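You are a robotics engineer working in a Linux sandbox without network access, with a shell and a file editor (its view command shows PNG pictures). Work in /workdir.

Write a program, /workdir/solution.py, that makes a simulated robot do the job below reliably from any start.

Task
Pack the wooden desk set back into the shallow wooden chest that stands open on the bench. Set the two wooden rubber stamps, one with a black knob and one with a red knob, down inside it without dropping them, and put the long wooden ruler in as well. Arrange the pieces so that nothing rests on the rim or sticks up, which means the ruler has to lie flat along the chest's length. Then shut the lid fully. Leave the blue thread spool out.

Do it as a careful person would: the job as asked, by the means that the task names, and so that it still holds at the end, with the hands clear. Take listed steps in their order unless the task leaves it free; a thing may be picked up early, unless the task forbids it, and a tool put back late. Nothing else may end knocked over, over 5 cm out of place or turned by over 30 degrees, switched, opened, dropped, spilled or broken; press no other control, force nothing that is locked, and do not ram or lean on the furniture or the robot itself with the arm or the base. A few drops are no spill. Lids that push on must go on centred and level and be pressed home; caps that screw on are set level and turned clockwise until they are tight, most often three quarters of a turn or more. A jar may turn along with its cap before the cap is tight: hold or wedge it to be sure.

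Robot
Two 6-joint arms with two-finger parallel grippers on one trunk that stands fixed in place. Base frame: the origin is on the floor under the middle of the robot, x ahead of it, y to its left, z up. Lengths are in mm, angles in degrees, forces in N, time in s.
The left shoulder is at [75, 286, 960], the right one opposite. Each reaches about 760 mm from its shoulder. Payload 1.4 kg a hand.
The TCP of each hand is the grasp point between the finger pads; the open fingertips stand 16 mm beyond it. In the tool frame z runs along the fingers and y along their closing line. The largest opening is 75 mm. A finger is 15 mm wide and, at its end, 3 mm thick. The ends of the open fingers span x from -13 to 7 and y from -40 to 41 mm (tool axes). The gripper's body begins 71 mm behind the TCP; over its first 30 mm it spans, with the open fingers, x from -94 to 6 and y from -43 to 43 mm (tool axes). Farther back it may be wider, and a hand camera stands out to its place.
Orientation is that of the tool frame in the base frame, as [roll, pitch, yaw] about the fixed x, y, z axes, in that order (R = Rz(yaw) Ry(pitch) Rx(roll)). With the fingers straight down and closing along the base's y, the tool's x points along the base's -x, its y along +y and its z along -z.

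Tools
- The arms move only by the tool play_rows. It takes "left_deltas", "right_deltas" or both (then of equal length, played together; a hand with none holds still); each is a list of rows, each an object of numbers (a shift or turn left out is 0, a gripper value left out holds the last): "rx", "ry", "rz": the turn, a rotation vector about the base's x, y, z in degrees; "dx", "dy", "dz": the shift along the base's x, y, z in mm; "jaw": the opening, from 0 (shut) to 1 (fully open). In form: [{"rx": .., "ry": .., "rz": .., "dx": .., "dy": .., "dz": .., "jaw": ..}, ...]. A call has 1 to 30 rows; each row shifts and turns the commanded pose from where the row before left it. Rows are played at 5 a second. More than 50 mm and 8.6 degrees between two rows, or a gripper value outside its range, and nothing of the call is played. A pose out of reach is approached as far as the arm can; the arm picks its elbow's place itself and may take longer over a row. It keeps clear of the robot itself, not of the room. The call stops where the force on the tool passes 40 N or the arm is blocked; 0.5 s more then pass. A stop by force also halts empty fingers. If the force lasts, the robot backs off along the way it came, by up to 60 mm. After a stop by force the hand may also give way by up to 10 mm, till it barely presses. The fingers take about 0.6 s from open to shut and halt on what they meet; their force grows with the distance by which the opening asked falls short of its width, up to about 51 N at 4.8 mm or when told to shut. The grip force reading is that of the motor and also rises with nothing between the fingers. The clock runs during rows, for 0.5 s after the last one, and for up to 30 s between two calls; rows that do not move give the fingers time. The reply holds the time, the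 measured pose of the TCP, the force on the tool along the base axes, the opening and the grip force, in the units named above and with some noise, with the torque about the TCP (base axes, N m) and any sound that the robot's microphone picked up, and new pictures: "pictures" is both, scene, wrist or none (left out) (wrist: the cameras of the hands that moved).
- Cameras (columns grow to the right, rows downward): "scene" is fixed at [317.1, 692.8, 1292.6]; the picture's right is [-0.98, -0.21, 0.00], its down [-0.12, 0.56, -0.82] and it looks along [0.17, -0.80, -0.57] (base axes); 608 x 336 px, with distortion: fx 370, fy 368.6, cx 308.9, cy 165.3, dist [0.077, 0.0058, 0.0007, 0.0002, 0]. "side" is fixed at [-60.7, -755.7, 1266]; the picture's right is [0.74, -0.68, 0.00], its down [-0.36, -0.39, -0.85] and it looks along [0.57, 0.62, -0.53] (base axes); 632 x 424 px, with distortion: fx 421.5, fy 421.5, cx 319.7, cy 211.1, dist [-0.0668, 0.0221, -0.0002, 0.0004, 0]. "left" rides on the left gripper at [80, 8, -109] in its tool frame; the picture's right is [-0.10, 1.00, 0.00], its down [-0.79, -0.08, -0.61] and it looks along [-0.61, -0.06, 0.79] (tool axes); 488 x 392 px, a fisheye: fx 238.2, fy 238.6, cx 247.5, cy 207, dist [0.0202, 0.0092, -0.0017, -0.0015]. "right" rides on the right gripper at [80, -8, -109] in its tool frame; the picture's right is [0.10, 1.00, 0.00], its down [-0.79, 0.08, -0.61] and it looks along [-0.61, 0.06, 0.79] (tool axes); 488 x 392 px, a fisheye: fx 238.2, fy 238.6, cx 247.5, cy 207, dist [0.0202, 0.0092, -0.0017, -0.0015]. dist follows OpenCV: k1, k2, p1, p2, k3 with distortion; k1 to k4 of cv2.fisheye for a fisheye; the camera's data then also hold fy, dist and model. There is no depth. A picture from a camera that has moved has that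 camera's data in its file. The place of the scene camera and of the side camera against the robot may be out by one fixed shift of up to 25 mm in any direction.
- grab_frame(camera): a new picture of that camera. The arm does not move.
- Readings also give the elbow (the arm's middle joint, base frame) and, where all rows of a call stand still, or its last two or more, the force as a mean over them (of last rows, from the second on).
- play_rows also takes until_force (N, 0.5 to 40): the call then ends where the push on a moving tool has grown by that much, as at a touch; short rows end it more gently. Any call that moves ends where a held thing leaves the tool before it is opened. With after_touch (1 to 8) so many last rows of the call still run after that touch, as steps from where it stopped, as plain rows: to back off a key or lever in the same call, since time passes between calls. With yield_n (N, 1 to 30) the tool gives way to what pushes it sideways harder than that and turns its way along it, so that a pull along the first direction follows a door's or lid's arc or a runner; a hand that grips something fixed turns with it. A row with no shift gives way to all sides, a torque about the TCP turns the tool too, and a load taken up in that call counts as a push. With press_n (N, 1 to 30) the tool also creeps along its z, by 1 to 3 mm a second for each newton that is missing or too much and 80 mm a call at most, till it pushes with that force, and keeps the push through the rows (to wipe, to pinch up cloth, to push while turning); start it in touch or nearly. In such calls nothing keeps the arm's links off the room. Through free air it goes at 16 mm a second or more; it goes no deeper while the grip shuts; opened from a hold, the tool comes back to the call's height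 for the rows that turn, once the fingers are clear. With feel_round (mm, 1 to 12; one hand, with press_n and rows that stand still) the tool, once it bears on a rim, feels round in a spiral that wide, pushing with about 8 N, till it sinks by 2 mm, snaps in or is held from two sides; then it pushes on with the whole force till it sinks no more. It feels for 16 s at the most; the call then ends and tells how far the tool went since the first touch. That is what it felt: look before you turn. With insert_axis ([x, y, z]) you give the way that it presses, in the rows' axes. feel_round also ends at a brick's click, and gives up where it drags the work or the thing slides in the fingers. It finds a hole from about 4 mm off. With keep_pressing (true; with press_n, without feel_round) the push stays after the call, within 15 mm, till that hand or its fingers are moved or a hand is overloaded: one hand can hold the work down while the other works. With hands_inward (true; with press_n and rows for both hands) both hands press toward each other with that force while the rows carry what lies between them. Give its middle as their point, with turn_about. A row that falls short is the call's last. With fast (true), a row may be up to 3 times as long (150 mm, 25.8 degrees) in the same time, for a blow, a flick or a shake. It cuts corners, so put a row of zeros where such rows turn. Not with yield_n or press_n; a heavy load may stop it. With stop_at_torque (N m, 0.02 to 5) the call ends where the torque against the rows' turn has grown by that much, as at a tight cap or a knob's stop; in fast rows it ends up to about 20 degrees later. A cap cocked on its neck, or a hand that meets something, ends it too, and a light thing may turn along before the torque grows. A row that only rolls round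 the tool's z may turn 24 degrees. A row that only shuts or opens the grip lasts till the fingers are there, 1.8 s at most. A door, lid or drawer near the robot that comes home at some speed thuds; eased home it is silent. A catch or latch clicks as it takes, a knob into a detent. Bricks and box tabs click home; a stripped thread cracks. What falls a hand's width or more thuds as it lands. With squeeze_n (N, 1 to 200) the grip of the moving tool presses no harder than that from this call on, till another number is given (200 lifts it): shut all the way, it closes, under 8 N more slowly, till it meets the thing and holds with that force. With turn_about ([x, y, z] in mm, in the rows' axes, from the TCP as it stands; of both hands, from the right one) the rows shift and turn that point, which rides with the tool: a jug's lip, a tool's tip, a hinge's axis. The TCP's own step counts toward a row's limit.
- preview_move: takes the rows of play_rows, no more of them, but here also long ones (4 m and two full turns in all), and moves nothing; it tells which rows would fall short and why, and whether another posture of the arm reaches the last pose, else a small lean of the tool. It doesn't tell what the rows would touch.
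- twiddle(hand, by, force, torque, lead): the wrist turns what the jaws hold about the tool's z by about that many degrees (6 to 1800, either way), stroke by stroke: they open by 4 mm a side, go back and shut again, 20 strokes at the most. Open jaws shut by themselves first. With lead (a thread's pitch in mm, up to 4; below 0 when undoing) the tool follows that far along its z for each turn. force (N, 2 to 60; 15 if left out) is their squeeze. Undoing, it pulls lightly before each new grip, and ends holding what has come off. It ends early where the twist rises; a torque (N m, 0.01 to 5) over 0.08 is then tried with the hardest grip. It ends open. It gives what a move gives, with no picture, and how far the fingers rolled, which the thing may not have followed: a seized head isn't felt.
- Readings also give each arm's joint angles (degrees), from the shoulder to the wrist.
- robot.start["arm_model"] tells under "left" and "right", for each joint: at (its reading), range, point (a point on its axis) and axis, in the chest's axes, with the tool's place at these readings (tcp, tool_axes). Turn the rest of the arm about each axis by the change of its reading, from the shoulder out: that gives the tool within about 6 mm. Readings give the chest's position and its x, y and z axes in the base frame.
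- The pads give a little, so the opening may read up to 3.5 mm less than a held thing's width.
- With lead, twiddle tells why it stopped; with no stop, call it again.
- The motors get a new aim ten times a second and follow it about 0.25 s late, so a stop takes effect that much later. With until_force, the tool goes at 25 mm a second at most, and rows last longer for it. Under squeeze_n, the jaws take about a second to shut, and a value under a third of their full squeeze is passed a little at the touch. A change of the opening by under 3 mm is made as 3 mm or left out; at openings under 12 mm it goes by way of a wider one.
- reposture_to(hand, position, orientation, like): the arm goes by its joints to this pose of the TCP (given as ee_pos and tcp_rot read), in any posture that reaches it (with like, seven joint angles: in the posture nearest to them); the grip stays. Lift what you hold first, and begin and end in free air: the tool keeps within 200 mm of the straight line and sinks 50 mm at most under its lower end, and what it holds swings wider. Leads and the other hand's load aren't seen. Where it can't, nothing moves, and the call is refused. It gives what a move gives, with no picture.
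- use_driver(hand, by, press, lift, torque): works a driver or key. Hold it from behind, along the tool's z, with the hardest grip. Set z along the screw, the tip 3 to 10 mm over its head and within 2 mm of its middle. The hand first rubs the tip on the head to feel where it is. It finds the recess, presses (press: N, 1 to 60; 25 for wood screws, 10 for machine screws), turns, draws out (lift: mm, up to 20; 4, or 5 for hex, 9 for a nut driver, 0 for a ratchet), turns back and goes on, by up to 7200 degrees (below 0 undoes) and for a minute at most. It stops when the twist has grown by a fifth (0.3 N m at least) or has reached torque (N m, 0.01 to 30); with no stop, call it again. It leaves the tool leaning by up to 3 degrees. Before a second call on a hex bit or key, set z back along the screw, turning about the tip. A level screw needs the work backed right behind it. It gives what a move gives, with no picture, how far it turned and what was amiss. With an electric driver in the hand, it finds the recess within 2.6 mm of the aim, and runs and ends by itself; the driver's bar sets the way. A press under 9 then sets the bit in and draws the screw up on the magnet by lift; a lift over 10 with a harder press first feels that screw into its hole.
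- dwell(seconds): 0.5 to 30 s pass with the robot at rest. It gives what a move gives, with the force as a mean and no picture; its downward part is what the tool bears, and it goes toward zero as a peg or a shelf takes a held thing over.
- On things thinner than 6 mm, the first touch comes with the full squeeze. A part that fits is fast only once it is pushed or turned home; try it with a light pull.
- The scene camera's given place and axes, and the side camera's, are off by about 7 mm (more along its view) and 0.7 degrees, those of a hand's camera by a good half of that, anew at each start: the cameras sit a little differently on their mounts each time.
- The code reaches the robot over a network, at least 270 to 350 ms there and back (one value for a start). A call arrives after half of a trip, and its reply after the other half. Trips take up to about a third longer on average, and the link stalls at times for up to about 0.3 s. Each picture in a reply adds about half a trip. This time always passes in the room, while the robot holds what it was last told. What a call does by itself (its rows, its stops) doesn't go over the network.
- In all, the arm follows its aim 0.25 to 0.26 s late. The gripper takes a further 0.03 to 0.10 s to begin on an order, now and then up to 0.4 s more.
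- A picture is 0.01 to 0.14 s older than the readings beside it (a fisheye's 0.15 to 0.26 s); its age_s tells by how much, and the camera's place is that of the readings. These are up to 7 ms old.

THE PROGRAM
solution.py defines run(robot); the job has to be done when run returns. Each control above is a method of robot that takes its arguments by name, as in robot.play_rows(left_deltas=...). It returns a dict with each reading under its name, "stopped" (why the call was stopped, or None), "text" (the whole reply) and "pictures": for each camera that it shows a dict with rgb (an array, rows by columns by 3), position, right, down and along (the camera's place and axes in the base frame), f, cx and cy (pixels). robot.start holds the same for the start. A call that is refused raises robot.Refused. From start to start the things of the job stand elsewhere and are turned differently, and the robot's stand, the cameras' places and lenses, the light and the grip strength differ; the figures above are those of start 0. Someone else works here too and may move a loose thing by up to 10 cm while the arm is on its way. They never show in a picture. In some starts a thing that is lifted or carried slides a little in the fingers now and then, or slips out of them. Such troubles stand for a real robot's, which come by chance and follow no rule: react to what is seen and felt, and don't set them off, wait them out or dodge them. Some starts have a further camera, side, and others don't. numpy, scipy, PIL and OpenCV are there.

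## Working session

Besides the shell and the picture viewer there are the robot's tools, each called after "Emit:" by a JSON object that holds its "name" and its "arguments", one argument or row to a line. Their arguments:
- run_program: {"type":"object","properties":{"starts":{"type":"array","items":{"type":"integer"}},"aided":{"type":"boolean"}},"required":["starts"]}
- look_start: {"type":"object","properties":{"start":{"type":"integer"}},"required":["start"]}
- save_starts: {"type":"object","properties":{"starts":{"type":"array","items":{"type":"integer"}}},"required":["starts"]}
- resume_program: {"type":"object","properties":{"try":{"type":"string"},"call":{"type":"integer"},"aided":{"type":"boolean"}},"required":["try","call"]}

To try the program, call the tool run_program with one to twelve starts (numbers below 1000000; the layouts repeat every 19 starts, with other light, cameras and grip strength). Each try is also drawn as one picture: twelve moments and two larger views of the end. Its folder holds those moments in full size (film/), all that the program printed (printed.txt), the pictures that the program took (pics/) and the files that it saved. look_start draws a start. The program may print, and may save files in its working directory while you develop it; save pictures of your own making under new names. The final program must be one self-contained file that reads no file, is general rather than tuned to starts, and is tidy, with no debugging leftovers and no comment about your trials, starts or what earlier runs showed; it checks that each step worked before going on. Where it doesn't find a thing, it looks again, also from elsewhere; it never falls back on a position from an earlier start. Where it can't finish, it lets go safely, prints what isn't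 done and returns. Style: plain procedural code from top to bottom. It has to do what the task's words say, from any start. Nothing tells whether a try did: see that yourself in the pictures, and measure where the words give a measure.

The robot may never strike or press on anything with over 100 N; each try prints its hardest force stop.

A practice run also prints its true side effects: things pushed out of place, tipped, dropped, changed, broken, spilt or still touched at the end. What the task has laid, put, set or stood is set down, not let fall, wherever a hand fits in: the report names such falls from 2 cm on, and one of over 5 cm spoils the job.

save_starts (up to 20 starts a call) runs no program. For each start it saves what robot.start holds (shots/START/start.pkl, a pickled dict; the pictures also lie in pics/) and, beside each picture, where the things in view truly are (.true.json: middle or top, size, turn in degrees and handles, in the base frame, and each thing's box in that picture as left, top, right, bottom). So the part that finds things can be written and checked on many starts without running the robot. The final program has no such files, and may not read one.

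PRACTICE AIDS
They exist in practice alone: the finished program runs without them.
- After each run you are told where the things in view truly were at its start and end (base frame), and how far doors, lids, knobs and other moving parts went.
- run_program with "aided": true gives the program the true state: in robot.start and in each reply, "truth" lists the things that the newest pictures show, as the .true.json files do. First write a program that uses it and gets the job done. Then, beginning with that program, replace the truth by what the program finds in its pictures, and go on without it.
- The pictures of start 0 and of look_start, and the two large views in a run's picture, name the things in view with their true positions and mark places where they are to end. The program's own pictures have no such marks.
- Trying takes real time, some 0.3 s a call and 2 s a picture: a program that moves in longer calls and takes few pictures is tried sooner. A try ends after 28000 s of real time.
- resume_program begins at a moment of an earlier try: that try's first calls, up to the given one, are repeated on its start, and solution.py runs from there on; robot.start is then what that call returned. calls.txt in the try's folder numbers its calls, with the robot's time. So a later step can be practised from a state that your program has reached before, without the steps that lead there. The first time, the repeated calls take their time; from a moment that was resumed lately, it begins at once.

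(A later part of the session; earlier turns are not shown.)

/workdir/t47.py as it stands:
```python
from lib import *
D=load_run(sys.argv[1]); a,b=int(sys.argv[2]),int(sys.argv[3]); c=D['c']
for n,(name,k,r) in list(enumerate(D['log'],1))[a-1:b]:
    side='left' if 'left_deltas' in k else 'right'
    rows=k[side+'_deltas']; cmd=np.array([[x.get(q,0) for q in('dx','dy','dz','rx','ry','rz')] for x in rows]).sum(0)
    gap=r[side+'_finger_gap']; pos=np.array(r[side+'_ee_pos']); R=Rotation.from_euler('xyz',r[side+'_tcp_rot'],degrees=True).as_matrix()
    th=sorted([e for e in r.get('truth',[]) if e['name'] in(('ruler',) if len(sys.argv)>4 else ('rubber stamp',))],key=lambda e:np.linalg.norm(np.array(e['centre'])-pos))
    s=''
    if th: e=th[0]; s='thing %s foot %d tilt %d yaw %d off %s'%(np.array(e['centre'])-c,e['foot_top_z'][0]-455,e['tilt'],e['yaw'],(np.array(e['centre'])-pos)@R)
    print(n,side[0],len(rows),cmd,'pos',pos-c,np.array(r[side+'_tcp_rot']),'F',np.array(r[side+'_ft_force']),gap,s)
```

Emit:
{"name": "run_program", "arguments": {
  "starts": [106,108,117,118,119,120,121,122,123,124,125,126],
  "aided": true
}}

```text
start 106: the program ran to its end; ended at 382 s after 214 calls; force stops 0; side effects: none; picture: runs/016_start106/film.png
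truly, at the start (base frame, mm): rubber stamp middle [440.0, -140.0, 492.0], turned -90.0 degrees; silverware chest top [540.0, 185.0, 468.0], turned -90.0 degrees; rubber stamp middle [440.0, -260.0, 492.0], turned -90.0 degrees; ruler middle [540.0, -240.0, 456.0], turned -90.0 degrees; silverware chest lid middle [693.0, 185.0, 681.0], turned to 92.0 degrees (shut 0.0, open 92.0)
truly, at the end (base frame, mm): rubber stamp middle [592.0, 119.0, 504.0], turned -75.0 degrees; silverware chest top [540.0, 185.0, 468.0], turned -90.0 degrees; rubber stamp middle [600.0, 254.0, 504.0], turned -46.0 degrees; ruler middle [518.0, 127.0, 468.0], turned -90.0 degrees; silverware chest lid middle [540.0, 185.0, 555.0], turned to -0.0 degrees (shut 0.0, open 92.0)
truly, parts that move: silverware chest lid turns from 0 (shut) to 92 (open) degrees: 92 at the start, -0 to 92 on the way, -0 at the end; box corner sash lock turns from 0 (shut) to 80 (open) degrees: -0 at the start, -0 to -0 on the way, -0 at the end
Done: the stamps and the ruler are in the chest, and its lid is shut.
t 381.9 calls 214 looks 38 ['[107 192.1] MOVED ruler [   0. -425.] [ -58. -438.] -91.0', '[131 232.6] MOVED ruler [ -58. -438.] [ -51. -404.] -91.0', '[208 365.5] HEARD heard: thud']

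start 108: the program ran to its end; ended at 330 s after 185 calls; force stops 0; side effects: none; picture: runs/016_start108/film.png
truly, at the start (base frame, mm): rubber stamp middle [440.0, -240.0, 492.0], turned -90.0 degrees; silverware chest top [540.0, 85.0, 468.0], turned -90.0 degrees; rubber stamp middle [440.0, -360.0, 492.0], turned -90.0 degrees; ruler middle [540.0, -340.0, 456.0], turned -90.0 degrees; silverware chest lid middle [693.0, 85.0, 681.0], turned to 92.0 degrees (shut 0.0, open 92.0)
truly, at the end (base frame, mm): rubber stamp middle [598.0, -76.0, 504.0], turned -91.0 degrees; silverware chest top [540.0, 85.0, 468.0], turned -90.0 degrees; rubber stamp middle [599.0, 155.0, 504.0], turned -56.0 degrees; ruler middle [514.0, 34.0, 468.0], turned -90.0 degrees; silverware chest lid middle [540.0, 85.0, 555.0], turned to -0.0 degrees (shut 0.0, open 92.0)
truly, parts that move: silverware chest lid turns from 0 (shut) to 92 (open) degrees: 92 at the start, -0 to 92 on the way, -0 at the end; box corner sash lock turns from 0 (shut) to 80 (open) degrees: -0 at the start, -0 to -0 on the way, -0 at the end
Done: the stamps and the ruler are in the chest, and its lid is shut.
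t 329.8 calls 185 looks 33 ['[96 177.1] MOVED ruler [   0. -425.] [  -7. -405.] -89.0', '[97 178.8] MOVED ruler [  -7. -405.] [ -44. -401.] -91.0', '[179 313.5] HEARD heard: thud']

start 117: the program ran to its end; ended at 360 s after 201 calls; force stops 0; side effects: none; picture: runs/016_start117/film.png
truly, at the start (base frame, mm): rubber stamp middle [440.0, -240.0, 492.0], turned -90.0 degrees; silverware chest top [540.0, 85.0, 468.0], turned -90.0 degrees; rubber stamp middle [440.0, -360.0, 492.0], turned -90.0 degrees; ruler middle [540.0, -340.0, 456.0], turned -90.0 degrees; silverware chest lid middle [693.0, 85.0, 681.0], turned to 92.0 degrees (shut 0.0, open 92.0)
truly, at the end (base frame, mm): rubber stamp middle [593.0, -76.0, 504.0], turned -91.0 degrees; silverware chest top [540.0, 85.0, 468.0], turned -90.0 degrees; rubber stamp middle [612.0, 152.0, 504.0], turned -46.0 degrees; ruler middle [530.0, 36.0, 468.0], turned -89.0 degrees; silverware chest lid middle [540.0, 85.0, 555.0], turned to -0.0 degrees (shut 0.0, open 92.0)
truly, parts that move: silverware chest lid turns from 0 (shut) to 92 (open) degrees: 92 at the start, -0 to 92 on the way, -0 at the end; box corner sash lock turns from 0 (shut) to 80 (open) degrees: -0 at the start, -0 to -0 on the way, -0 at the end
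Done: the stamps and the ruler are in the chest, and its lid is shut.
t 359.4 calls 201 looks 36 ['[122 215.0] MOVED ruler [   0. -425.] [ -22. -403.] -90.0', '[123 216.7] MOVED ruler [ -22. -403.] [ -49. -400.] -90.0', '[137 246.0] MOVED ruler [ -41. -400.] [ -57. -398.] -90.0']

start 118: the program ran to its end; ended at 242 s after 137 calls; force stops 0; side effects: none; picture: runs/016_start118/film.png
truly, at the start (base frame, mm): rubber stamp middle [340.0, -240.0, 492.0], turned -90.0 degrees; silverware chest top [440.0, 85.0, 468.0], turned -90.0 degrees; rubber stamp middle [340.0, -360.0, 492.0], turned -90.0 degrees; ruler middle [440.0, -340.0, 456.0], turned -90.0 degrees; silverware chest lid middle [593.0, 85.0, 681.0], turned to 92.0 degrees (shut 0.0, open 92.0)
truly, at the end (base frame, mm): rubber stamp middle [497.0, 11.0, 504.0], turned -64.0 degrees; silverware chest top [442.0, 84.0, 468.0], turned -90.0 degrees; rubber stamp middle [497.0, -73.0, 504.0], turned 9.0 degrees; ruler middle [393.0, 36.0, 468.0], turned -89.0 degrees; silverware chest lid middle [442.0, 84.0, 555.0], turned to -0.0 degrees (shut 0.0, open 92.0)
truly, parts that move: silverware chest lid turns from 0 (shut) to 92 (open) degrees: 92 at the start, -0 to 92 on the way, -0 at the end; box corner sash lock turns from 0 (shut) to 80 (open) degrees: -0 at the start, -0 to -0 on the way, -0 at the end
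Done: the stamps and the ruler are in the chest, and its lid is shut.
t 241.6 calls 137 looks 24 ['[52 95.9] NOTE the right forearm leant on something, up to 7 N', '[53 97.5] NOTE the right forearm leant on something, up to 7 N', '[55 100.3] NOTE the right forearm leant on something, up to 6 N', '[56 102.0] NOTE the right forearm leant on something, up to 10 N', '[57 103.8] NOTE the right forearm leant on something, up to 4 N', '[131 225.2] HEARD heard: thud']

start 119: the program ran to its end; ended at 308 s after 171 calls; force stops 0; side effects: none; picture: runs/016_start119/film.png
truly, at the start (base frame, mm): rubber stamp middle [340.0, -290.0, 492.0], turned -90.0 degrees; silverware chest top [440.0, 35.0, 468.0], turned -90.0 degrees; rubber stamp middle [340.0, -410.0, 492.0], turned -90.0 degrees; ruler middle [440.0, -390.0, 456.0], turned -90.0 degrees; silverware chest lid middle [593.0, 35.0, 681.0], turned to 92.0 degrees (shut 0.0, open 92.0)
truly, at the end (base frame, mm): rubber stamp middle [498.0, -39.0, 504.0], turned -74.0 degrees; silverware chest top [444.0, 33.0, 468.0], turned -89.0 degrees; rubber stamp middle [495.0, -124.0, 504.0], turned 14.0 degrees; ruler middle [396.0, -12.0, 468.0], turned -89.0 degrees; silverware chest lid middle [444.0, 33.0, 555.0], turned to -0.0 degrees (shut 0.0, open 92.0)
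truly, parts that move: silverware chest lid turns from 0 (shut) to 92 (open) degrees: 92 at the start, -0 to 92 on the way, -0 at the end; box corner sash lock turns from 0 (shut) to 80 (open) degrees: -0 at the start, -0 to -0 on the way, -0 at the end; box corner window crank turns from 0 (shut) to 2160 (open) degrees: -0 at the start, -0 to -0 on the way, -0 at the end
Done: the stamps and the ruler are in the chest, and its lid is shut.
t 308.2 calls 171 looks 32 ['[53 97.4] NOTE the right forearm leant on something, up to 21 N', '[54 98.5] NOTE the right forearm leant on something, up to 14 N', '[57 102.2] NOTE the right forearm leant on something, up to 5 N', '[58 103.8] NOTE the right forearm leant on something, up to 10 N', '[59 106.0] NOTE the right forearm leant on something, up to 6 N', '[68 122.8] MOVED ruler [   0. -425.] [  62. -416.] -91.0', '[93 168.7] MOVED ruler [  62. -416.] [  75. -406.] -91.0', '[94 170.3] MOVED ruler [  75. -406.] [  41. -396.] -94.0']

start 120: the program ran to its end; ended at 310 s after 168 calls; force stops 0; side effects: none; picture: runs/016_start120/film.png
truly, at the start (base frame, mm): rubber stamp middle [340.0, -340.0, 492.0], turned -90.0 degrees; silverware chest top [440.0, -15.0, 468.0], turned -90.0 degrees; rubber stamp middle [340.0, -460.0, 492.0], turned -90.0 degrees; ruler middle [440.0, -440.0, 456.0], turned -90.0 degrees; silverware chest lid middle [593.0, -15.0, 681.0], turned to 92.0 degrees (shut 0.0, open 92.0)
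truly, at the end (base frame, mm): rubber stamp middle [494.0, -87.0, 504.0], turned -69.0 degrees; silverware chest top [440.0, -15.0, 468.0], turned -90.0 degrees; rubber stamp middle [494.0, 51.0, 504.0], turned -19.0 degrees; ruler middle [393.0, -56.0, 468.0], turned -89.0 degrees; silverware chest lid middle [440.0, -15.0, 555.0], turned to -0.0 degrees (shut 0.0, open 92.0)
truly, parts that move: silverware chest lid turns from 0 (shut) to 92 (open) degrees: 92 at the start, -0 to 92 on the way, -0 at the end; box corner sash lock turns from 0 (shut) to 80 (open) degrees: -0 at the start, -0 to -0 on the way, -0 at the end
Done: the stamps and the ruler are in the chest, and its lid is shut.
t 309.8 calls 168 looks 33 ['[67 129.4] MOVED ruler [   0. -425.] [  47. -407.] -94.0', '[68 131.2] MOVED ruler [  47. -407.] [  22. -396.] -96.0']

start 121: the program ran to its end; ended at 250 s after 143 calls; force stops 0; side effects: none; picture: runs/016_start121/film.png
truly, at the start (base frame, mm): rubber stamp middle [390.0, -240.0, 492.0], turned -90.0 degrees; silverware chest top [490.0, 85.0, 468.0], turned -90.0 degrees; rubber stamp middle [390.0, -360.0, 492.0], turned -90.0 degrees; ruler middle [490.0, -340.0, 456.0], turned -90.0 degrees; silverware chest lid middle [643.0, 85.0, 681.0], turned to 92.0 degrees (shut 0.0, open 92.0)
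truly, at the end (base frame, mm): rubber stamp middle [546.0, 11.0, 504.0], turned -65.0 degrees; silverware chest top [490.0, 85.0, 468.0], turned -90.0 degrees; rubber stamp middle [581.0, -67.0, 504.0], turned -83.0 degrees; ruler middle [453.0, 40.0, 468.0], turned -90.0 degrees; silverware chest lid middle [490.0, 85.0, 555.0], turned to -0.0 degrees (shut 0.0, open 92.0)
truly, parts that move: silverware chest lid turns from 0 (shut) to 92 (open) degrees: 92 at the start, -0 to 92 on the way, -0 at the end; box corner sash lock turns from 0 (shut) to 80 (open) degrees: -0 at the start, -0 to -0 on the way, -0 at the end
Done: the stamps and the ruler are in the chest, and its lid is shut.
t 250.3 calls 143 looks 24 ['[63 110.5] TILT red 41', '[137 234.6] HEARD heard: thud']

start 122: the program ran to its end; ended at 334 s after 181 calls; force stops 0; side effects: none; picture: runs/016_start122/film.png
truly, at the start (base frame, mm): rubber stamp middle [440.0, -240.0, 492.0], turned -90.0 degrees; silverware chest top [540.0, 85.0, 468.0], turned -90.0 degrees; rubber stamp middle [440.0, -360.0, 492.0], turned -90.0 degrees; ruler middle [540.0, -340.0, 456.0], turned -90.0 degrees; silverware chest lid middle [693.0, 85.0, 681.0], turned to 92.0 degrees (shut 0.0, open 92.0)
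truly, at the end (base frame, mm): rubber stamp middle [601.0, -72.0, 504.0], turned -91.0 degrees; silverware chest top [540.0, 85.0, 468.0], turned -90.0 degrees; rubber stamp middle [599.0, 151.0, 504.0], turned -42.0 degrees; ruler middle [496.0, 36.0, 468.0], turned -89.0 degrees; silverware chest lid middle [540.0, 85.0, 555.0], turned to -0.0 degrees (shut 0.0, open 92.0)
truly, parts that move: silverware chest lid turns from 0 (shut) to 92 (open) degrees: 92 at the start, -0 to 92 on the way, -0 at the end; box corner sash lock turns from 0 (shut) to 80 (open) degrees: -0 at the start, -0 to -0 on the way, -0 at the end
Done: the stamps and the ruler are in the chest, and its lid is shut.
t 333.9 calls 181 looks 32 ['[105 190.8] MOVED ruler [   0. -425.] [   1. -405.] -90.0', '[106 192.7] MOVED ruler [   1. -405.] [ -36. -400.] -92.0', '[175 317.3] HEARD heard: thud']

start 123: the program ran to its end; ended at 339 s after 191 calls; force stops 0; side effects: none; picture: runs/016_start123/film.png
truly, at the start (base frame, mm): rubber stamp middle [440.0, -240.0, 492.0], turned -90.0 degrees; silverware chest top [540.0, 85.0, 468.0], turned -90.0 degrees; rubber stamp middle [440.0, -360.0, 492.0], turned -90.0 degrees; ruler middle [540.0, -340.0, 456.0], turned -90.0 degrees; silverware chest lid middle [693.0, 85.0, 681.0], turned to 92.0 degrees (shut 0.0, open 92.0)
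truly, at the end (base frame, mm): rubber stamp middle [589.0, -76.0, 504.0], turned -105.0 degrees; silverware chest top [540.0, 85.0, 468.0], turned -90.0 degrees; rubber stamp middle [603.0, 150.0, 504.0], turned -41.0 degrees; ruler middle [505.0, 37.0, 468.0], turned -90.0 degrees; silverware chest lid middle [540.0, 85.0, 555.0], turned to -0.0 degrees (shut 0.0, open 92.0)
truly, parts that move: silverware chest lid turns from 0 (shut) to 92 (open) degrees: 92 at the start, -0 to 92 on the way, -0 at the end; box corner sash lock turns from 0 (shut) to 80 (open) degrees: -0 at the start, -0 to -0 on the way, -0 at the end
Done: the stamps and the ruler are in the chest, and its lid is shut.
t 338.8 calls 191 looks 32 ['[104 188.1] MOVED ruler [   0. -425.] [  -8. -405.] -91.0', '[105 189.9] MOVED ruler [  -8. -405.] [ -39. -401.] -91.0', '[185 322.5] HEARD heard: thud']

start 124: the program ran to its end; ended at 429 s after 238 calls; force stops 0; side effects: none; picture: runs/016_start124/film.png
truly, at the start (base frame, mm): rubber stamp middle [440.0, -140.0, 492.0], turned -90.0 degrees; silverware chest top [540.0, 185.0, 468.0], turned -90.0 degrees; rubber stamp middle [440.0, -260.0, 492.0], turned -90.0 degrees; ruler middle [540.0, -240.0, 456.0], turned -90.0 degrees; silverware chest lid middle [693.0, 185.0, 681.0], turned to 92.0 degrees (shut 0.0, open 92.0)
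truly, at the end (base frame, mm): rubber stamp middle [602.0, 254.0, 504.0], turned -79.0 degrees; silverware chest top [540.0, 185.0, 468.0], turned -90.0 degrees; rubber stamp middle [598.0, 344.0, 504.0], turned -50.0 degrees; ruler middle [624.0, -257.0, 456.0], turned -88.0 degrees; silverware chest lid middle [693.0, 185.0, 681.0], turned to 92.0 degrees (shut 0.0, open 92.0)
truly, parts that move: silverware chest lid turns from 0 (shut) to 92 (open) degrees: 92 at the start, 92 to 92 on the way, 92 at the end
Not done: the ruler could not be laid in the chest; the lid is not shut.
t 429.2 calls 238 looks 58 ['[128 231.8] MOVED ruler [   0. -425.] [  84. -442.] -88.0']

start 125: the program ran to its end; ended at 411 s after 233 calls; force stops 0; side effects: none; picture: runs/016_start125/film.png
truly, at the start (base frame, mm): rubber stamp middle [440.0, -140.0, 492.0], turned -90.0 degrees; silverware chest top [540.0, 185.0, 468.0], turned -90.0 degrees; rubber stamp middle [440.0, -260.0, 492.0], turned -90.0 degrees; ruler middle [540.0, -240.0, 456.0], turned -90.0 degrees; silverware chest lid middle [693.0, 185.0, 681.0], turned to 92.0 degrees (shut 0.0, open 92.0)
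truly, at the end (base frame, mm): rubber stamp middle [606.0, 114.0, 504.0], turned -75.0 degrees; silverware chest top [540.0, 185.0, 468.0], turned -90.0 degrees; rubber stamp middle [599.0, 254.0, 504.0], turned -76.0 degrees; ruler middle [628.0, -275.0, 456.0], turned -91.0 degrees; silverware chest lid middle [693.0, 185.0, 681.0], turned to 92.0 degrees (shut 0.0, open 92.0)
truly, parts that move: silverware chest lid turns from 0 (shut) to 92 (open) degrees: 92 at the start, 92 to 92 on the way, 92 at the end
Not done: the ruler could not be laid in the chest; the lid is not shut.
t 411.3 calls 233 looks 53 ['[103 184.0] MOVED ruler [   0. -425.] [  88. -460.] -91.0', '[113 202.7] STOP in row 1 (right hand): the arm was blocked; the commanded pose is now the measured bl(66,-71,', '[116 209.1] STOP in row 7 (right hand): the arm was blocked; the commanded pose is now the measured bl(66,-71,', '[132 237.7] STOP in row 8 (right hand): the arm was blocked; the commanded pose is now the measured bl(66,-71,', '[149 267.6] STOP in row 8 (right hand): the arm was blocked; the commanded pose is now the measured bl(66,-71,', '[165 295.6] STOP in row 8 (right hand): the arm was blocked; the commanded pose is now the measured bl(66,-71,', '[171 304.5] NOTE right hand out of reach, approached as far as the arm can: row 4 (row 4: the arm is stretched', '[172 306.0] STOP in row 1 (right hand): the arm was blocked; the commanded pose is now the measured bl(66,-71,']

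start 126: the program ran to its end; ended at 316 s after 177 calls; force stops 0; side effects: none; picture: runs/016_start126/film.png
truly, at the start (base frame, mm): rubber stamp middle [340.0, -240.0, 492.0], turned -90.0 degrees; silverware chest top [440.0, 85.0, 468.0], turned -90.0 degrees; rubber stamp middle [340.0, -360.0, 492.0], turned -90.0 degrees; ruler middle [440.0, -340.0, 456.0], turned -90.0 degrees; silverware chest lid middle [593.0, 85.0, 681.0], turned to 92.0 degrees (shut 0.0, open 92.0)
truly, at the end (base frame, mm): rubber stamp middle [497.0, -71.0, 504.0], turned -14.0 degrees; silverware chest top [446.0, 83.0, 468.0], turned -89.0 degrees; rubber stamp middle [494.0, 11.0, 504.0], turned -57.0 degrees; ruler middle [396.0, 43.0, 468.0], turned -89.0 degrees; silverware chest lid middle [446.0, 83.0, 555.0], turned to -0.0 degrees (shut 0.0, open 92.0)
truly, parts that move: silverware chest lid turns from 0 (shut) to 92 (open) degrees: 92 at the start, -0 to 92 on the way, -0 at the end; box corner sash lock turns from 0 (shut) to 80 (open) degrees: -0 at the start, -0 to -0 on the way, -0 at the end
Done: the stamps and the ruler are in the chest, and its lid is shut.
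t 316.1 calls 177 looks 32 ['[29 56.5] NOTE the right forearm leant on something, up to 7 N', '[30 58.2] NOTE the right forearm leant on something, up to 13 N', '[31 59.3] NOTE the right forearm leant on something, up to 8 N', '[37 66.6] NOTE the right forearm leant on something, up to 7 N', '[38 67.7] NOTE the right forearm leant on something, up to 11 N', '[82 146.0] MOVED ruler [   0. -425.] [  27. -426.] -88.0']
```

```bash
cd /workdir && for r in 118 119 126; do echo == $r; grep -B3 -A1 "leant" runs/016_start$r/trace.txt | cut -c1-210 | head -14;  grep "plan_stamp" runs/016_start$r/trace.txt; done; python3 t47.py 016_start119 50 60 | cut -c1-200; echo; grep -B12 -A5 TILT runs/016_start121/trace.txt | cut -c1-200;  python3 t47.py 016_start121 55 66 | cut -c1-220
```

```text
== 118
[47 84.4] find_stamp right 0.84/0.75 red [-101.4 -446.5    1.4] -> [-102.1 -447.     1.6] 
[47 84.4]     go [-102.1 -447.    61.6] True calls 0 err [-0.8  0.7  0.7] [ 0.1 -0.  -0.2]
[49 88.5] pick_stamp right  red R -> True at [-100.9 -446.    62. ] gap 28.0
[52 95.9] NOTE the right forearm leant on something, up to 7 N
[52 95.9]     go [  55. -160.  175.] True calls 1 err [ 2.9 -4.9  7.7] [ 0.1  0.  -0.7]
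[53 97.5] NOTE the right forearm leant on something, up to 7 N
[53 97.5]     go [  55.  -160.   103.9] True calls 1 err [-2.4  0.8  2.7] [-0.1  0.4  0.7]
[54 98.6]   look#15 right [  52.8 -159.4  106.4] q 0.72 inn [ 0.1 -0.2 -0.2] gap 28.0 bl(56,-73,12 y-65 t0) re(51,-162,45 y9 t1) ru(0,-425,0 y-90 t0) lid 92.0 CHEST [ 1. -1.] -90.0
[55 100.3] NOTE the right forearm leant on something, up to 6 N
[55 100.3]     go [  55.  -160.    85.9] True calls 1 err [ 0.7  2.1 -0.4] [ 0.2 -0.2  0.2]
[56 102.0] NOTE the right forearm leant on something, up to 10 N
[56 102.0] lower right 73.9 -> None at [  57.7 -155.4   73.3] gap 28.0
[56 102.0] carry  right [  55.  -160.    73.9] R ((0,0,30),(0,0,12)) -> None 
[57 103.8] NOTE the right forearm leant on something, up to 4 N
[16 31.6] plan_stamp   black -> (right,R,[ 55.  -70.   13.5],R) 
[38 69.3] plan_stamp   red -> (right,R,[  55.  -160.    13.5],R) 
== 119
[47 84.2]     go [-100.6 -446.8   62.5] True calls 0 err [-1.6 -0.4 -0.6] [ 0.1 -0.2  0.3]
[49 88.2] pick_stamp right  red R -> True at [-101.  -447.3   61.7] gap 27.9
[52 95.7]     go [  55. -160.  175.] True calls 1 err [ 0.5 -3.1  6.4] [-0.  0. -1.]
[53 97.4] NOTE the right forearm leant on something, up to 21 N
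[54 98.5] NOTE the right forearm leant on something, up to 14 N
[54 98.5]     go [  55.  -160.   102.7] True calls 2 err [ 3.3  0.2 -1.3] [ 0.1 -0.5  0.3]
[55 99.5]   look#15 right [  57.5 -159.5  101.2] q 0.63 inn [-0.8  0.4 -0.2] gap 27.9 bl(57,-73,12 y-74 t0) re(58,-157,41 y14 t1) ru(0,-425,0 y-90 t0) lid 92.0 CHEST [ 3. -1.] -89.0
[57 102.2] NOTE the right forearm leant on something, up to 5 N
[57 102.2]     go [  55.  -160.    84.7] True calls 2 err [-1.5 -1.6 -1.5] [-0.   0.4 -0.1]
[58 103.8] NOTE the right forearm leant on something, up to 10 N
[58 103.8] lower right 72.7 -> None at [  54.6 -160.9   72.1] gap 27.9
[58 103.8] carry  right [  55.  -160.    72.7] R ((0,0,30),(0,0,12)) -> None 
[59 106.0] NOTE the right forearm leant on something, up to 6 N
[61 109.1]   look#16 right [  53.4 -161.2  163.8] q 0.65 inn [-0.4 -0.1 -0.1] gap 56.1 bl(58,-74,12 y-74 t0) re(55,-159,12 y14 t0) ru(0,-425,0 y-90 t0) lid 92.0 CHEST [ 4. -2.] -89.0
[16 30.9] plan_stamp   black -> (right,R,[ 55.  -70.   13.5],R) 
[36 66.7] plan_stamp   red -> (right,R,[  55.  -160.    13.5],R) 
== 126
[24 45.9] find_stamp right 0.55/0.69 black [-102.2 -327.6    3.2] -> [-102.7 -327.4    2.8] 
[24 45.9]     go [-102.7 -327.4   62.8] True calls 0 err [ 0.4  0.6 -0.1] [-0.1 -0.1  0.1]
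[26 49.8] pick_stamp right  black R -> True at [-100.8 -326.7   62.3] gap 28.1
[29 56.5] NOTE the right forearm leant on something, up to 7 N
[29 56.5]     go [  55. -160.  175.] True calls 1 err [-2.1 -4.9  5.7] [-0.7  1.1 -0.6]
[30 58.2] NOTE the right forearm leant on something, up to 13 N
[31 59.3] NOTE the right forearm leant on something, up to 8 N
[35 63.6]     go [  55. -160.  103.] True calls 6 err [-1.6 -0.1 -2.3] [-0.2  0.4  0.1]
[36 64.8]   look#10 right [  51.3 -160.9  100.4] q 0.58 inn [-2.1 -0.8 -0.2] gap 28.1 bl(51,-161,37 y-14 t1) re(-100,-445,0 y-90 t0) ru(0,-425,0 y-90 t0) lid 92.0 CHEST [ 3. -1.] -89.0
[37 66.6] NOTE the right forearm leant on something, up to 7 N
[38 67.7] NOTE the right forearm leant on something, up to 11 N
[39 68.8]     go [  55. -160.   85.] True calls 3 err [ 1.2  1.4 -1.9] [ 0.2 -0.4 -0.1]
[16 31.5] plan_stamp   black -> (right,R,[  55.  -160.    13.5],R) 
[43 76.4] plan_stamp   red -> (right,R,[ 55.  -70.   13.5],R) 
50 r 6 [-0.   0.  40.1 -0.  -0.   0. ] pos [-107.1 -443.7   94.9] [178.8  19.8 157.9] F [ 0.4 -0.3 -3.7] 27.9 thing [-105. -443.   74.] foot 36 tilt 1 yaw -90 off [ 5.5  1.  20.3]
51 r 4 [-0.   0.  77.6 -0.  -0.   0. ] pos [-105.4 -445.4  172.9] [178.7  19.7 157.7] F [ 1.4  0.9 -3.9] 27.9 thing [-104. -443.  152.] foot 113 tilt 1 yaw -90 off [ 6.7  2.3 19.9]
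52 r 15 [158.7 286.9   2.2  -0.   -1.8 103.9] pos [  53.8 -161.6  181.5] [179.5  21.  -99.1] F [-8.1 -2.5  3.6] 27.9 thing [  55. -163.  159.] foot 121 tilt 1 yaw 13 off [ 9.2 -1.6 20.6]
53 r 4 [ -0.3   3.2 -78.9   0.   -0.    1. ] pos [  54.8 -151.7  107.2] [179.3  21.2 -97.3] F [-8.8 -2.   6. ] 27.9 thing [  56. -150.   85.] foot 48 tilt 0 yaw 15 off [ 6.3 -1.2 21.3]
54 r 1 [-1.3 -6.7 -4.6 -0.2 -0.2 -0.9] pos [  56.8 -158.3  101.3] [-180.    21.2  -97.7] F [ 1.   0.7 -0.1] 27.9 thing [  58. -157.   79.] foot 41 tilt 1 yaw 14 off [ 6.7 -1.  21.3]
55 r 1 [0. 0. 0. 0. 0. 0.] pos [  56.8 -158.4  101. ] [-179.9   21.2  -97.7] F [-1.1 -0.3  1.9] 27.9 thing [  58. -157.   79.] foot 41 tilt 1 yaw 14 off [ 6.5 -1.  21.1]
56 r 2 [ -2.5  -0.5 -16.5   0.1   0.7  -0.2] pos [  51.3 -162.4   82.1] [179.3  20.9 -98.3] F [-3.  -1.5  2.7] 27.9 thing [  52. -162.   60.] foot 22 tilt 1 yaw 14 off [ 7.4 -0.9 20.8]
57 r 1 [ 3.   3.5  2.4  0.3 -0.1  0.1] pos [  52.8 -160.5   83. ] [178.9  21.1 -98.4] F [-7.3 -2.2  4.6] 27.9 thing [  54. -160.   60.] foot 23 tilt 0 yaw 14 off [ 7.7 -1.5 21.7]
58 r 4 [  0.    0.  -12.5   0.   -0.    0. ] pos [  53.9 -159.8   71.9] [179.   21.2 -98.3] F [-8.7 -3.1  7.2] 27.9 thing [  55. -159.   50.] foot 12 tilt 0 yaw 14 off [ 7.  -1.3 20.7]
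59 r 4 [0 0 0 0 0 0] pos [  53.5 -159.7   71.9] [179.   21.1 -98.2] F [-4.7 -1.2  2.6] 56.1 thing [  55. -159.   49.] foot 12 tilt 0 yaw 14 off [ 7.4 -1.8 21.7]
60 r 6 [ -0.3  -0.1 103.1   0.   -0.    0. ] pos [  53.  -160.1  163.9] [179.1  21.3 -98.4] F [ 5.6  1.7 -5.5] 56.1 thing [  55. -159.   49.] foot 12 tilt 0 yaw 14 off [ 40.5  -3.5 107.5]

[47 85.1]     go [-101.  -450.1   96.8] True calls 0 err [-0.4 -0.7  0. ] [ 0.1  0.3 -0.1]
[48 87.0]     go [-101.  -450.1   62.1] True calls 1 err [ 0.3 -0.9 -1.1] [-0.  -0.1  0. ]
[49 88.0]   look#14 right [-100.6 -450.7   61.2] q 0.55 inn [0.1 0.3 0.1] gap 56.4 bl(56,-74,12 y-65 t0) re(-100,-445,0 y-90 t0) ru(0,-425,0 y-90 t0) lid 92.0
[49 88.0] find_stamp right 0.72/0.73 red [-101.  -450.1    2.1] -> [-100.6 -449.6   -1.6] 
[49 88.0]     go [-100.6 -449.6   58.4] True calls 0 err [ 0.  -1.1  2.7] [-0.  -0.1  0. ]
[51 91.8] pick_stamp right  red R -> True at [-101.1 -451.5   60.7] gap 27.5
[54 98.6]     go [  55. -160.  175.] True calls 1 err [ 1.6 -1.9  9. ] [ 0.4 -0.4  0.3]
[55 100.2]     go [  55.  -160.   105.8] True calls 1 err [-2.6 -1.6 -2.2] [-0.4  0.5 -0.1]
[56 101.2]   look#15 right [  52.3 -161.7  103.6] q 0.61 inn [-0.1 -0.1  0. ] gap 27.5 bl(56,-74,12 y-65 t0) re(51,-163,43 y-84 t1) ru(0,-425,0 y-90 t0) lid 92.0
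[61 106.9]     go [  55.  -160.    87.8] True calls 5 err [ 0.7 -0.1  0.7] [ 0.3 -0.3  0.2]
[62 108.5] lower right 75.8 -> None at [  63.2 -155.5   86.5] gap 27.5
[62 108.5] carry  right [  55.  -160.    75.8] R ((0,0,30),(0,0,12)) -> None 
[63 110.5] TILT red 41
[65 113.4]   look#16 right [  61.2 -156.6  163.6] q 0.67 inn [-0.5  0.6 -0.2] gap 55.8 bl(56,-74,12 y-65 t0) re(91,-152,11 y-83 t41) ru(0,-425,0 y-90 t0) lid 92.0
[65 113.4] find_stamp right 0.34/0.51 red [  55.  -160.    13.5] -> [  80.8 -153.    13.7] 
[65 113.4] plan_ruler right  -> ([  -1.  -433.8    0.    90. ],(60,10),-40,5) at [  61.2 -156.6  163.6] gap 55.8
[68 120.6]     go [  -1.  -496.6  175. ] True calls 1 err [ 4.   2.  10.3] [ 0.2 -0.5 -0.3]
[69 122.5]     go [  -1.  -496.6   85.8] True calls 1 err [-1.   1.2  0.8] [ 0.3  0.3 -0. ]
55 r 4 [ -1.8   1.9 -78.4  -0.4   0.4  -0.3] pos [  49.1 -159.2  101.7] [175.4  26.  167.2] F [-5.5 -3.6  4.5] 27.5 thing [  51. -163.   81.] foot 43 tilt 1 yaw -84 off [ 6.7 -4.9 19.5]
56 r 1 [0. 0. 0. 0. 0. 0.] pos [  49.2 -159.2  101.7] [175.4  26.1 167.2] F [-4.8 -4.2  3.6] 27.5 thing [  51. -163.   81.] foot 43 tilt 1 yaw -84 off [ 6.8 -4.9 19.4]
57 r 2 [  2.7   1.7 -15.7   0.4  -0.5   0.1] pos [  55.4 -155.6   86.8] [174.9  26.6 167. ] F [-1.3 -2.2  2.5] 27.5 thing [  58. -159.   67.] foot 29 tilt 0 yaw -84 off [ 5.9 -4.4 18.9]
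58 r 1 [-3.5 -1.9 -0.8  0.1  0.1  0.1] pos [  50.7 -157.7   82.3] [175.1  26.4 167. ] F [ 0.9  1.  -0.3] 27.5 thing [  53. -162.   62.] foot 24 tilt 1 yaw -84 off [ 6.2 -5.3 19.2]
59 r 1 [ 1.2  0.2  3.7  0.2 -0.1  0.2] pos [  47.9 -159.3   80.2] [175.2  26.1 167.1] F [ 3.9  1.3 -3.4] 27.5 thing [  50. -163.   59.] foot 21 tilt 1 yaw -84 off [ 6.7 -4.8 20. ]
60 r 1 [ 4.   1.8  5.8  0.2 -0.4  0.1] pos [  47.4 -159.7   80.4] [175.4  26.  167.2] F [ 3.   1.5 -4.9] 27.5 thing [  49. -164.   59.] foot 21 tilt 1 yaw -84 off [ 7.1 -5.5 20. ]
61 r 1 [ 4.5  2.2  5.6  0.4 -0.6  0.1] pos [  52.6 -157.6   86.7] [174.5  26.7 167.1] F [ 3.5  1.7 -3.7] 27.5 thing [  54. -160.   65.] foot 28 tilt 0 yaw -83 off [ 8.1 -4.  20. ]
62 r 4 [ -0.   -0.  -14.7  -0.   -0.   -0. ] pos [  60.1 -153.1   84.8] [173.7  27.5 166.8] F [-6.9 -3.1  4.6] 27.5 thing [  63. -156.   65.] foot 27 tilt 1 yaw -83 off [ 6.1 -4.3 18.8]
63 r 4 [0 0 0 0 0 0] pos [  60.5 -153.2   85. ] [173.7  27.6 166.7] F [-4.5 -2.1  2.7] 55.8 thing [  91. -152.   49.] foot 11 tilt 41 yaw -83 off [-9.4  3.1 46.2]
64 r 5 [ 0.1  0.1 88.4 -0.  -0.  -0. ] pos [  58.7 -154.8  162.2] [173.9  27.3 166.8] F [ 7.4  4.  -5.8] 55.8 thing [  91. -152.   49.] foot 11 tilt 41 yaw -83 off [ 24.5  -2.1 115.1]
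65 r 1 [0. 0. 0. 0. 0. 0.] pos [  58.3 -154.1  162. ] [174.   27.3 166.9] F [ 4.3  2.1 -4. ] 55.8 thing [  91. -152.   49.] foot 11 tilt 41 yaw -83 off [ 23.9  -2.6 115.2]
66 r 2 [0 0 0 0 0 0] pos [  58.2 -154.1  162. ] [174.   27.3 166.9] F [ 5.1  2.5 -4.1] 55.8 thing [  91. -152.   49.] foot 11 tilt 41 yaw -83 off [ 23.9  -2.6 115.2]
```

```bash
cd /workdir && grep -A22 "MOVED" runs/016_start124/trace.txt | cut -c1-200; echo; grep -A24 "MOVED" runs/016_start125/trace.txt | cut -c1-200
```

```text
[128 231.8] MOVED ruler [   0. -425.] [  84. -442.] -88.0
[130 233.9]     go [  -6.8 -427.3   31.5] True calls 3 err [ 0.6 -0.1 -0.4] [-0.1  0.  -0.2]
[131 234.9]   look#28 right [  -6.3 -427.6   31.1] q 0.68 inn [-0.1 -0.2 -0. ] gap 74.9 bl(62,69,12 y-79 t0) re(58,159,12 y-50 t0) ru(84,-442,0 y-88 t0) lid 92.0
[131 234.9] find_ruler right 0.08/0.00 [  -0.  -427.2    0.    90.6] -> None 
[131 234.9] hover_over_ruler right   -> False at [  -6.3 -427.6   31.1] gap 74.9
[131 234.9] drag_ruler right  [ -40. -402.    0.   90.] -> None at [  -6.3 -427.6   31.1] gap 74.9
[134 241.2]   look#29 right [ -12.1 -427.2  166.6] q 0.84 inn [ 0.  -0.  -0.1] gap 74.9 bl(62,69,12 y-79 t0) re(58,159,12 y-50 t0) ru(84,-442,0 y-88 t0) lid 92.0
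[134 241.2] find_ruler right 0.83/0.00 [  -0.  -427.2    0.    90.6] -> [  85.9 -446.9    0.    93. ] 
[134 241.2] plan_ruler right  -> ([ -40. -402.    0.   90.],(100,20),-20,25) at [ -12.1 -427.2  166.6] gap 74.9
[137 247.2]     go [  74.8 -447.5  175. ] True calls 1 err [-1.2 -1.2  8.2] [-0.1 -0.  -0.2]
[138 249.1]     go [  74.8 -447.5   84.5] True calls 1 err [3.  0.9 1.5] [-0.1 -0.1 -0.1]
[139 250.1]   look#30 right [  78.  -446.6   86.2] q 0.79 inn [0.3 0.  0.3] gap 74.9 bl(62,69,12 y-79 t0) re(58,159,12 y-50 t0) ru(84,-442,0 y-88 t0) lid 92.0
[139 250.1] find_ruler right 0.84/0.00 [  85.9 -446.9    0.    93. ] -> [  84.7 -443.     0.    93. ] 
[141 254.0]     go [  73.6 -443.6   28.5] True calls 2 err [ 1.  -0.8 -1.3] [-0.   0.1 -0.1]
[142 255.0]   look#31 right [  75.1 -444.1   27.5] q 0.77 inn [0.4 0.3 0.4] gap 74.9 bl(62,69,12 y-79 t0) re(58,159,12 y-50 t0) ru(84,-442,0 y-88 t0) lid 92.0
[142 255.0] find_ruler right 0.01/0.00 [  84.7 -443.     0.    93. ] -> None 
[142 255.0] hover_over_ruler right   -> False at [  75.1 -444.1   27.5] gap 74.9
[142 255.0] drag_ruler right  [ -40. -402.    0.   90.] -> None at [  75.1 -444.1   27.5] gap 74.9
[145 261.2]   look#32 right [  69.7 -445.2  161.2] q 0.81 inn [-0.6 -0.6 -0.1] gap 74.9 bl(62,69,12 y-79 t0) re(58,159,12 y-50 t0) ru(84,-442,0 y-88 t0) lid 92.0
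[145 261.2] find_ruler right 1.47/0.00 [  84.7 -443.     0.    93. ] -> [  86.  -442.     0.    92.6] 
[145 261.2] plan_ruler right  -> ([ -20. -402.    0.   82.],(100,20),-20,25) at [  69.7 -445.2  161.2] gap 74.9
[147 265.5]     go [  74.9 -442.5  175. ] True calls 0 err [-5.  -2.3 -0.1] [-0.1  0.9  0.3]
[149 268.4]     go [  74.9 -442.5   84.5] True calls 2 err [-0.1  1.1  1.7] [-0.1 -0.1  0.1]

[103 184.0] MOVED ruler [   0. -425.] [  88. -460.] -91.0
[103 184.0]     go [ -13.5 -431.9   30.6] True calls 1 err [0.9 1.1 1. ] [-0.1 -0.3 -0.4]
[104 185.0]   look#23 right [ -12.5 -430.8   31.7] q 0.00 inn [ 0.1 -0.   0.1] gap 75.1 bl(66,-71,12 y-75 t0) re(59,69,12 y-76 t0) ru(88,-460,0 y-91 t0) lid 92.0
[104 185.0] find_ruler right 0.01/0.00 [  -5.  -431.8    0.    90.3] -> None 
[104 185.0] hover_over_ruler right   -> False at [ -12.5 -430.8   31.7] gap 75.1
[104 185.0] drag_ruler right  [ -40. -402.    0.   82.] -> None at [ -12.5 -430.8   31.7] gap 75.1
[107 190.8]   look#24 right [ -12.5 -432.4  167.1] q 0.80 inn [ 0.7  0.5 -0. ] gap 75.1 bl(66,-71,12 y-75 t0) re(59,69,12 y-76 t0) ru(88,-460,0 y-91 t0) lid 92.0
[107 190.8] find_ruler right 1.15/0.00 [  -5.  -431.8    0.    90.3] -> [  83.6 -466.9    0.    89.3] 
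[107 190.8] plan_ruler right  -> ([ -40. -402.    0.   82.],(100,25),-24,30) at [ -12.5 -432.4  167.1] gap 75.1
[109 195.2]     go [  72.5 -466.7  175. ] True calls 1 err [-1.5  4.3  8.1] [ 0.3  0.3 -0.1]
[110 197.0]     go [  72.5 -466.7   84.5] True calls 1 err [ 4.6 -2.3  2.2] [ 0.1 -0.   0.2]
[111 198.0]   look#25 right [  77.3 -468.4   86.9] q 0.63 inn [0.2 0.7 0.1] gap 75.1 bl(66,-71,12 y-75 t0) re(59,69,12 y-76 t0) ru(88,-460,0 y-91 t0) lid 92.0
[111 198.0] find_ruler right 1.04/0.00 [  83.6 -466.9    0.    89.3] -> [  83.  -466.9    0.    89. ] 
[113 202.7] STOP in row 1 (right hand): the arm was blocked; the commanded pose is now the measured bl(66,-71,12 y-75 t0) re(59,69,12 y-76 t0) ru(88,-460,0 y-91 t0) lid 92.0
[113 202.7]     go [  71.9 -466.7   28.5] False calls 2 err [11.2 -0.5  9.4] [-0.  -2.1 -0.1]
[114 203.7]   look#26 right [  79.4 -467.7   34.8] q 0.45 inn [-3.7 -0.5 -3.2] gap 75.1 bl(66,-71,12 y-75 t0) re(59,69,12 y-76 t0) ru(88,-460,0 y-91 t0) lid 92.0
[114 203.7] find_ruler right 0.21/0.00 [  83.  -466.9    0.    89. ] -> None 
[114 203.7] hover_over_ruler right   -> False at [  79.4 -467.7   34.8] gap 75.1
[114 203.7] drag_ruler right  [ -40. -402.    0.   82.] -> None at [  79.4 -467.7   34.8] gap 75.1
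[116 209.1] STOP in row 7 (right hand): the arm was blocked; the commanded pose is now the measured bl(66,-71,12 y-75 t0) re(59,69,12 y-76 t0) ru(88,-460,0 y-91 t0) lid 92.0
[117 210.1]   look#27 right [  90.5 -467.1  194.4] q 0.05 inn [-1.9  0.  -1.5] gap 75.1 bl(66,-71,12 y-75 t0) re(59,69,12 y-76 t0) ru(88,-460,0 y-91 t0) lid 92.0
[117 210.1] find_ruler right 0.00/0.00 [  83.  -466.9    0.    89. ] -> None 
[118 213.7]     go [ -60. -400.  210.] True calls 1 err [-1.7 -1.8 -6.9] [-0.5  1.  -0.4]
[118 213.7]     go [ -60. -400.  210.] True calls 0 err [-1.7 -1.8 -6.9] [-0.5  1.  -0.4]
[119 214.7]   look#28 right [ -61.1 -401.5  203.4] q 0.73 inn [0.6 0.3 0.3] gap 75.1 bl(66,-71,12 y-75 t0) re(59,69,12 y-76 t0) ru(88,-460,0 y-91 t0) lid 92.0
```

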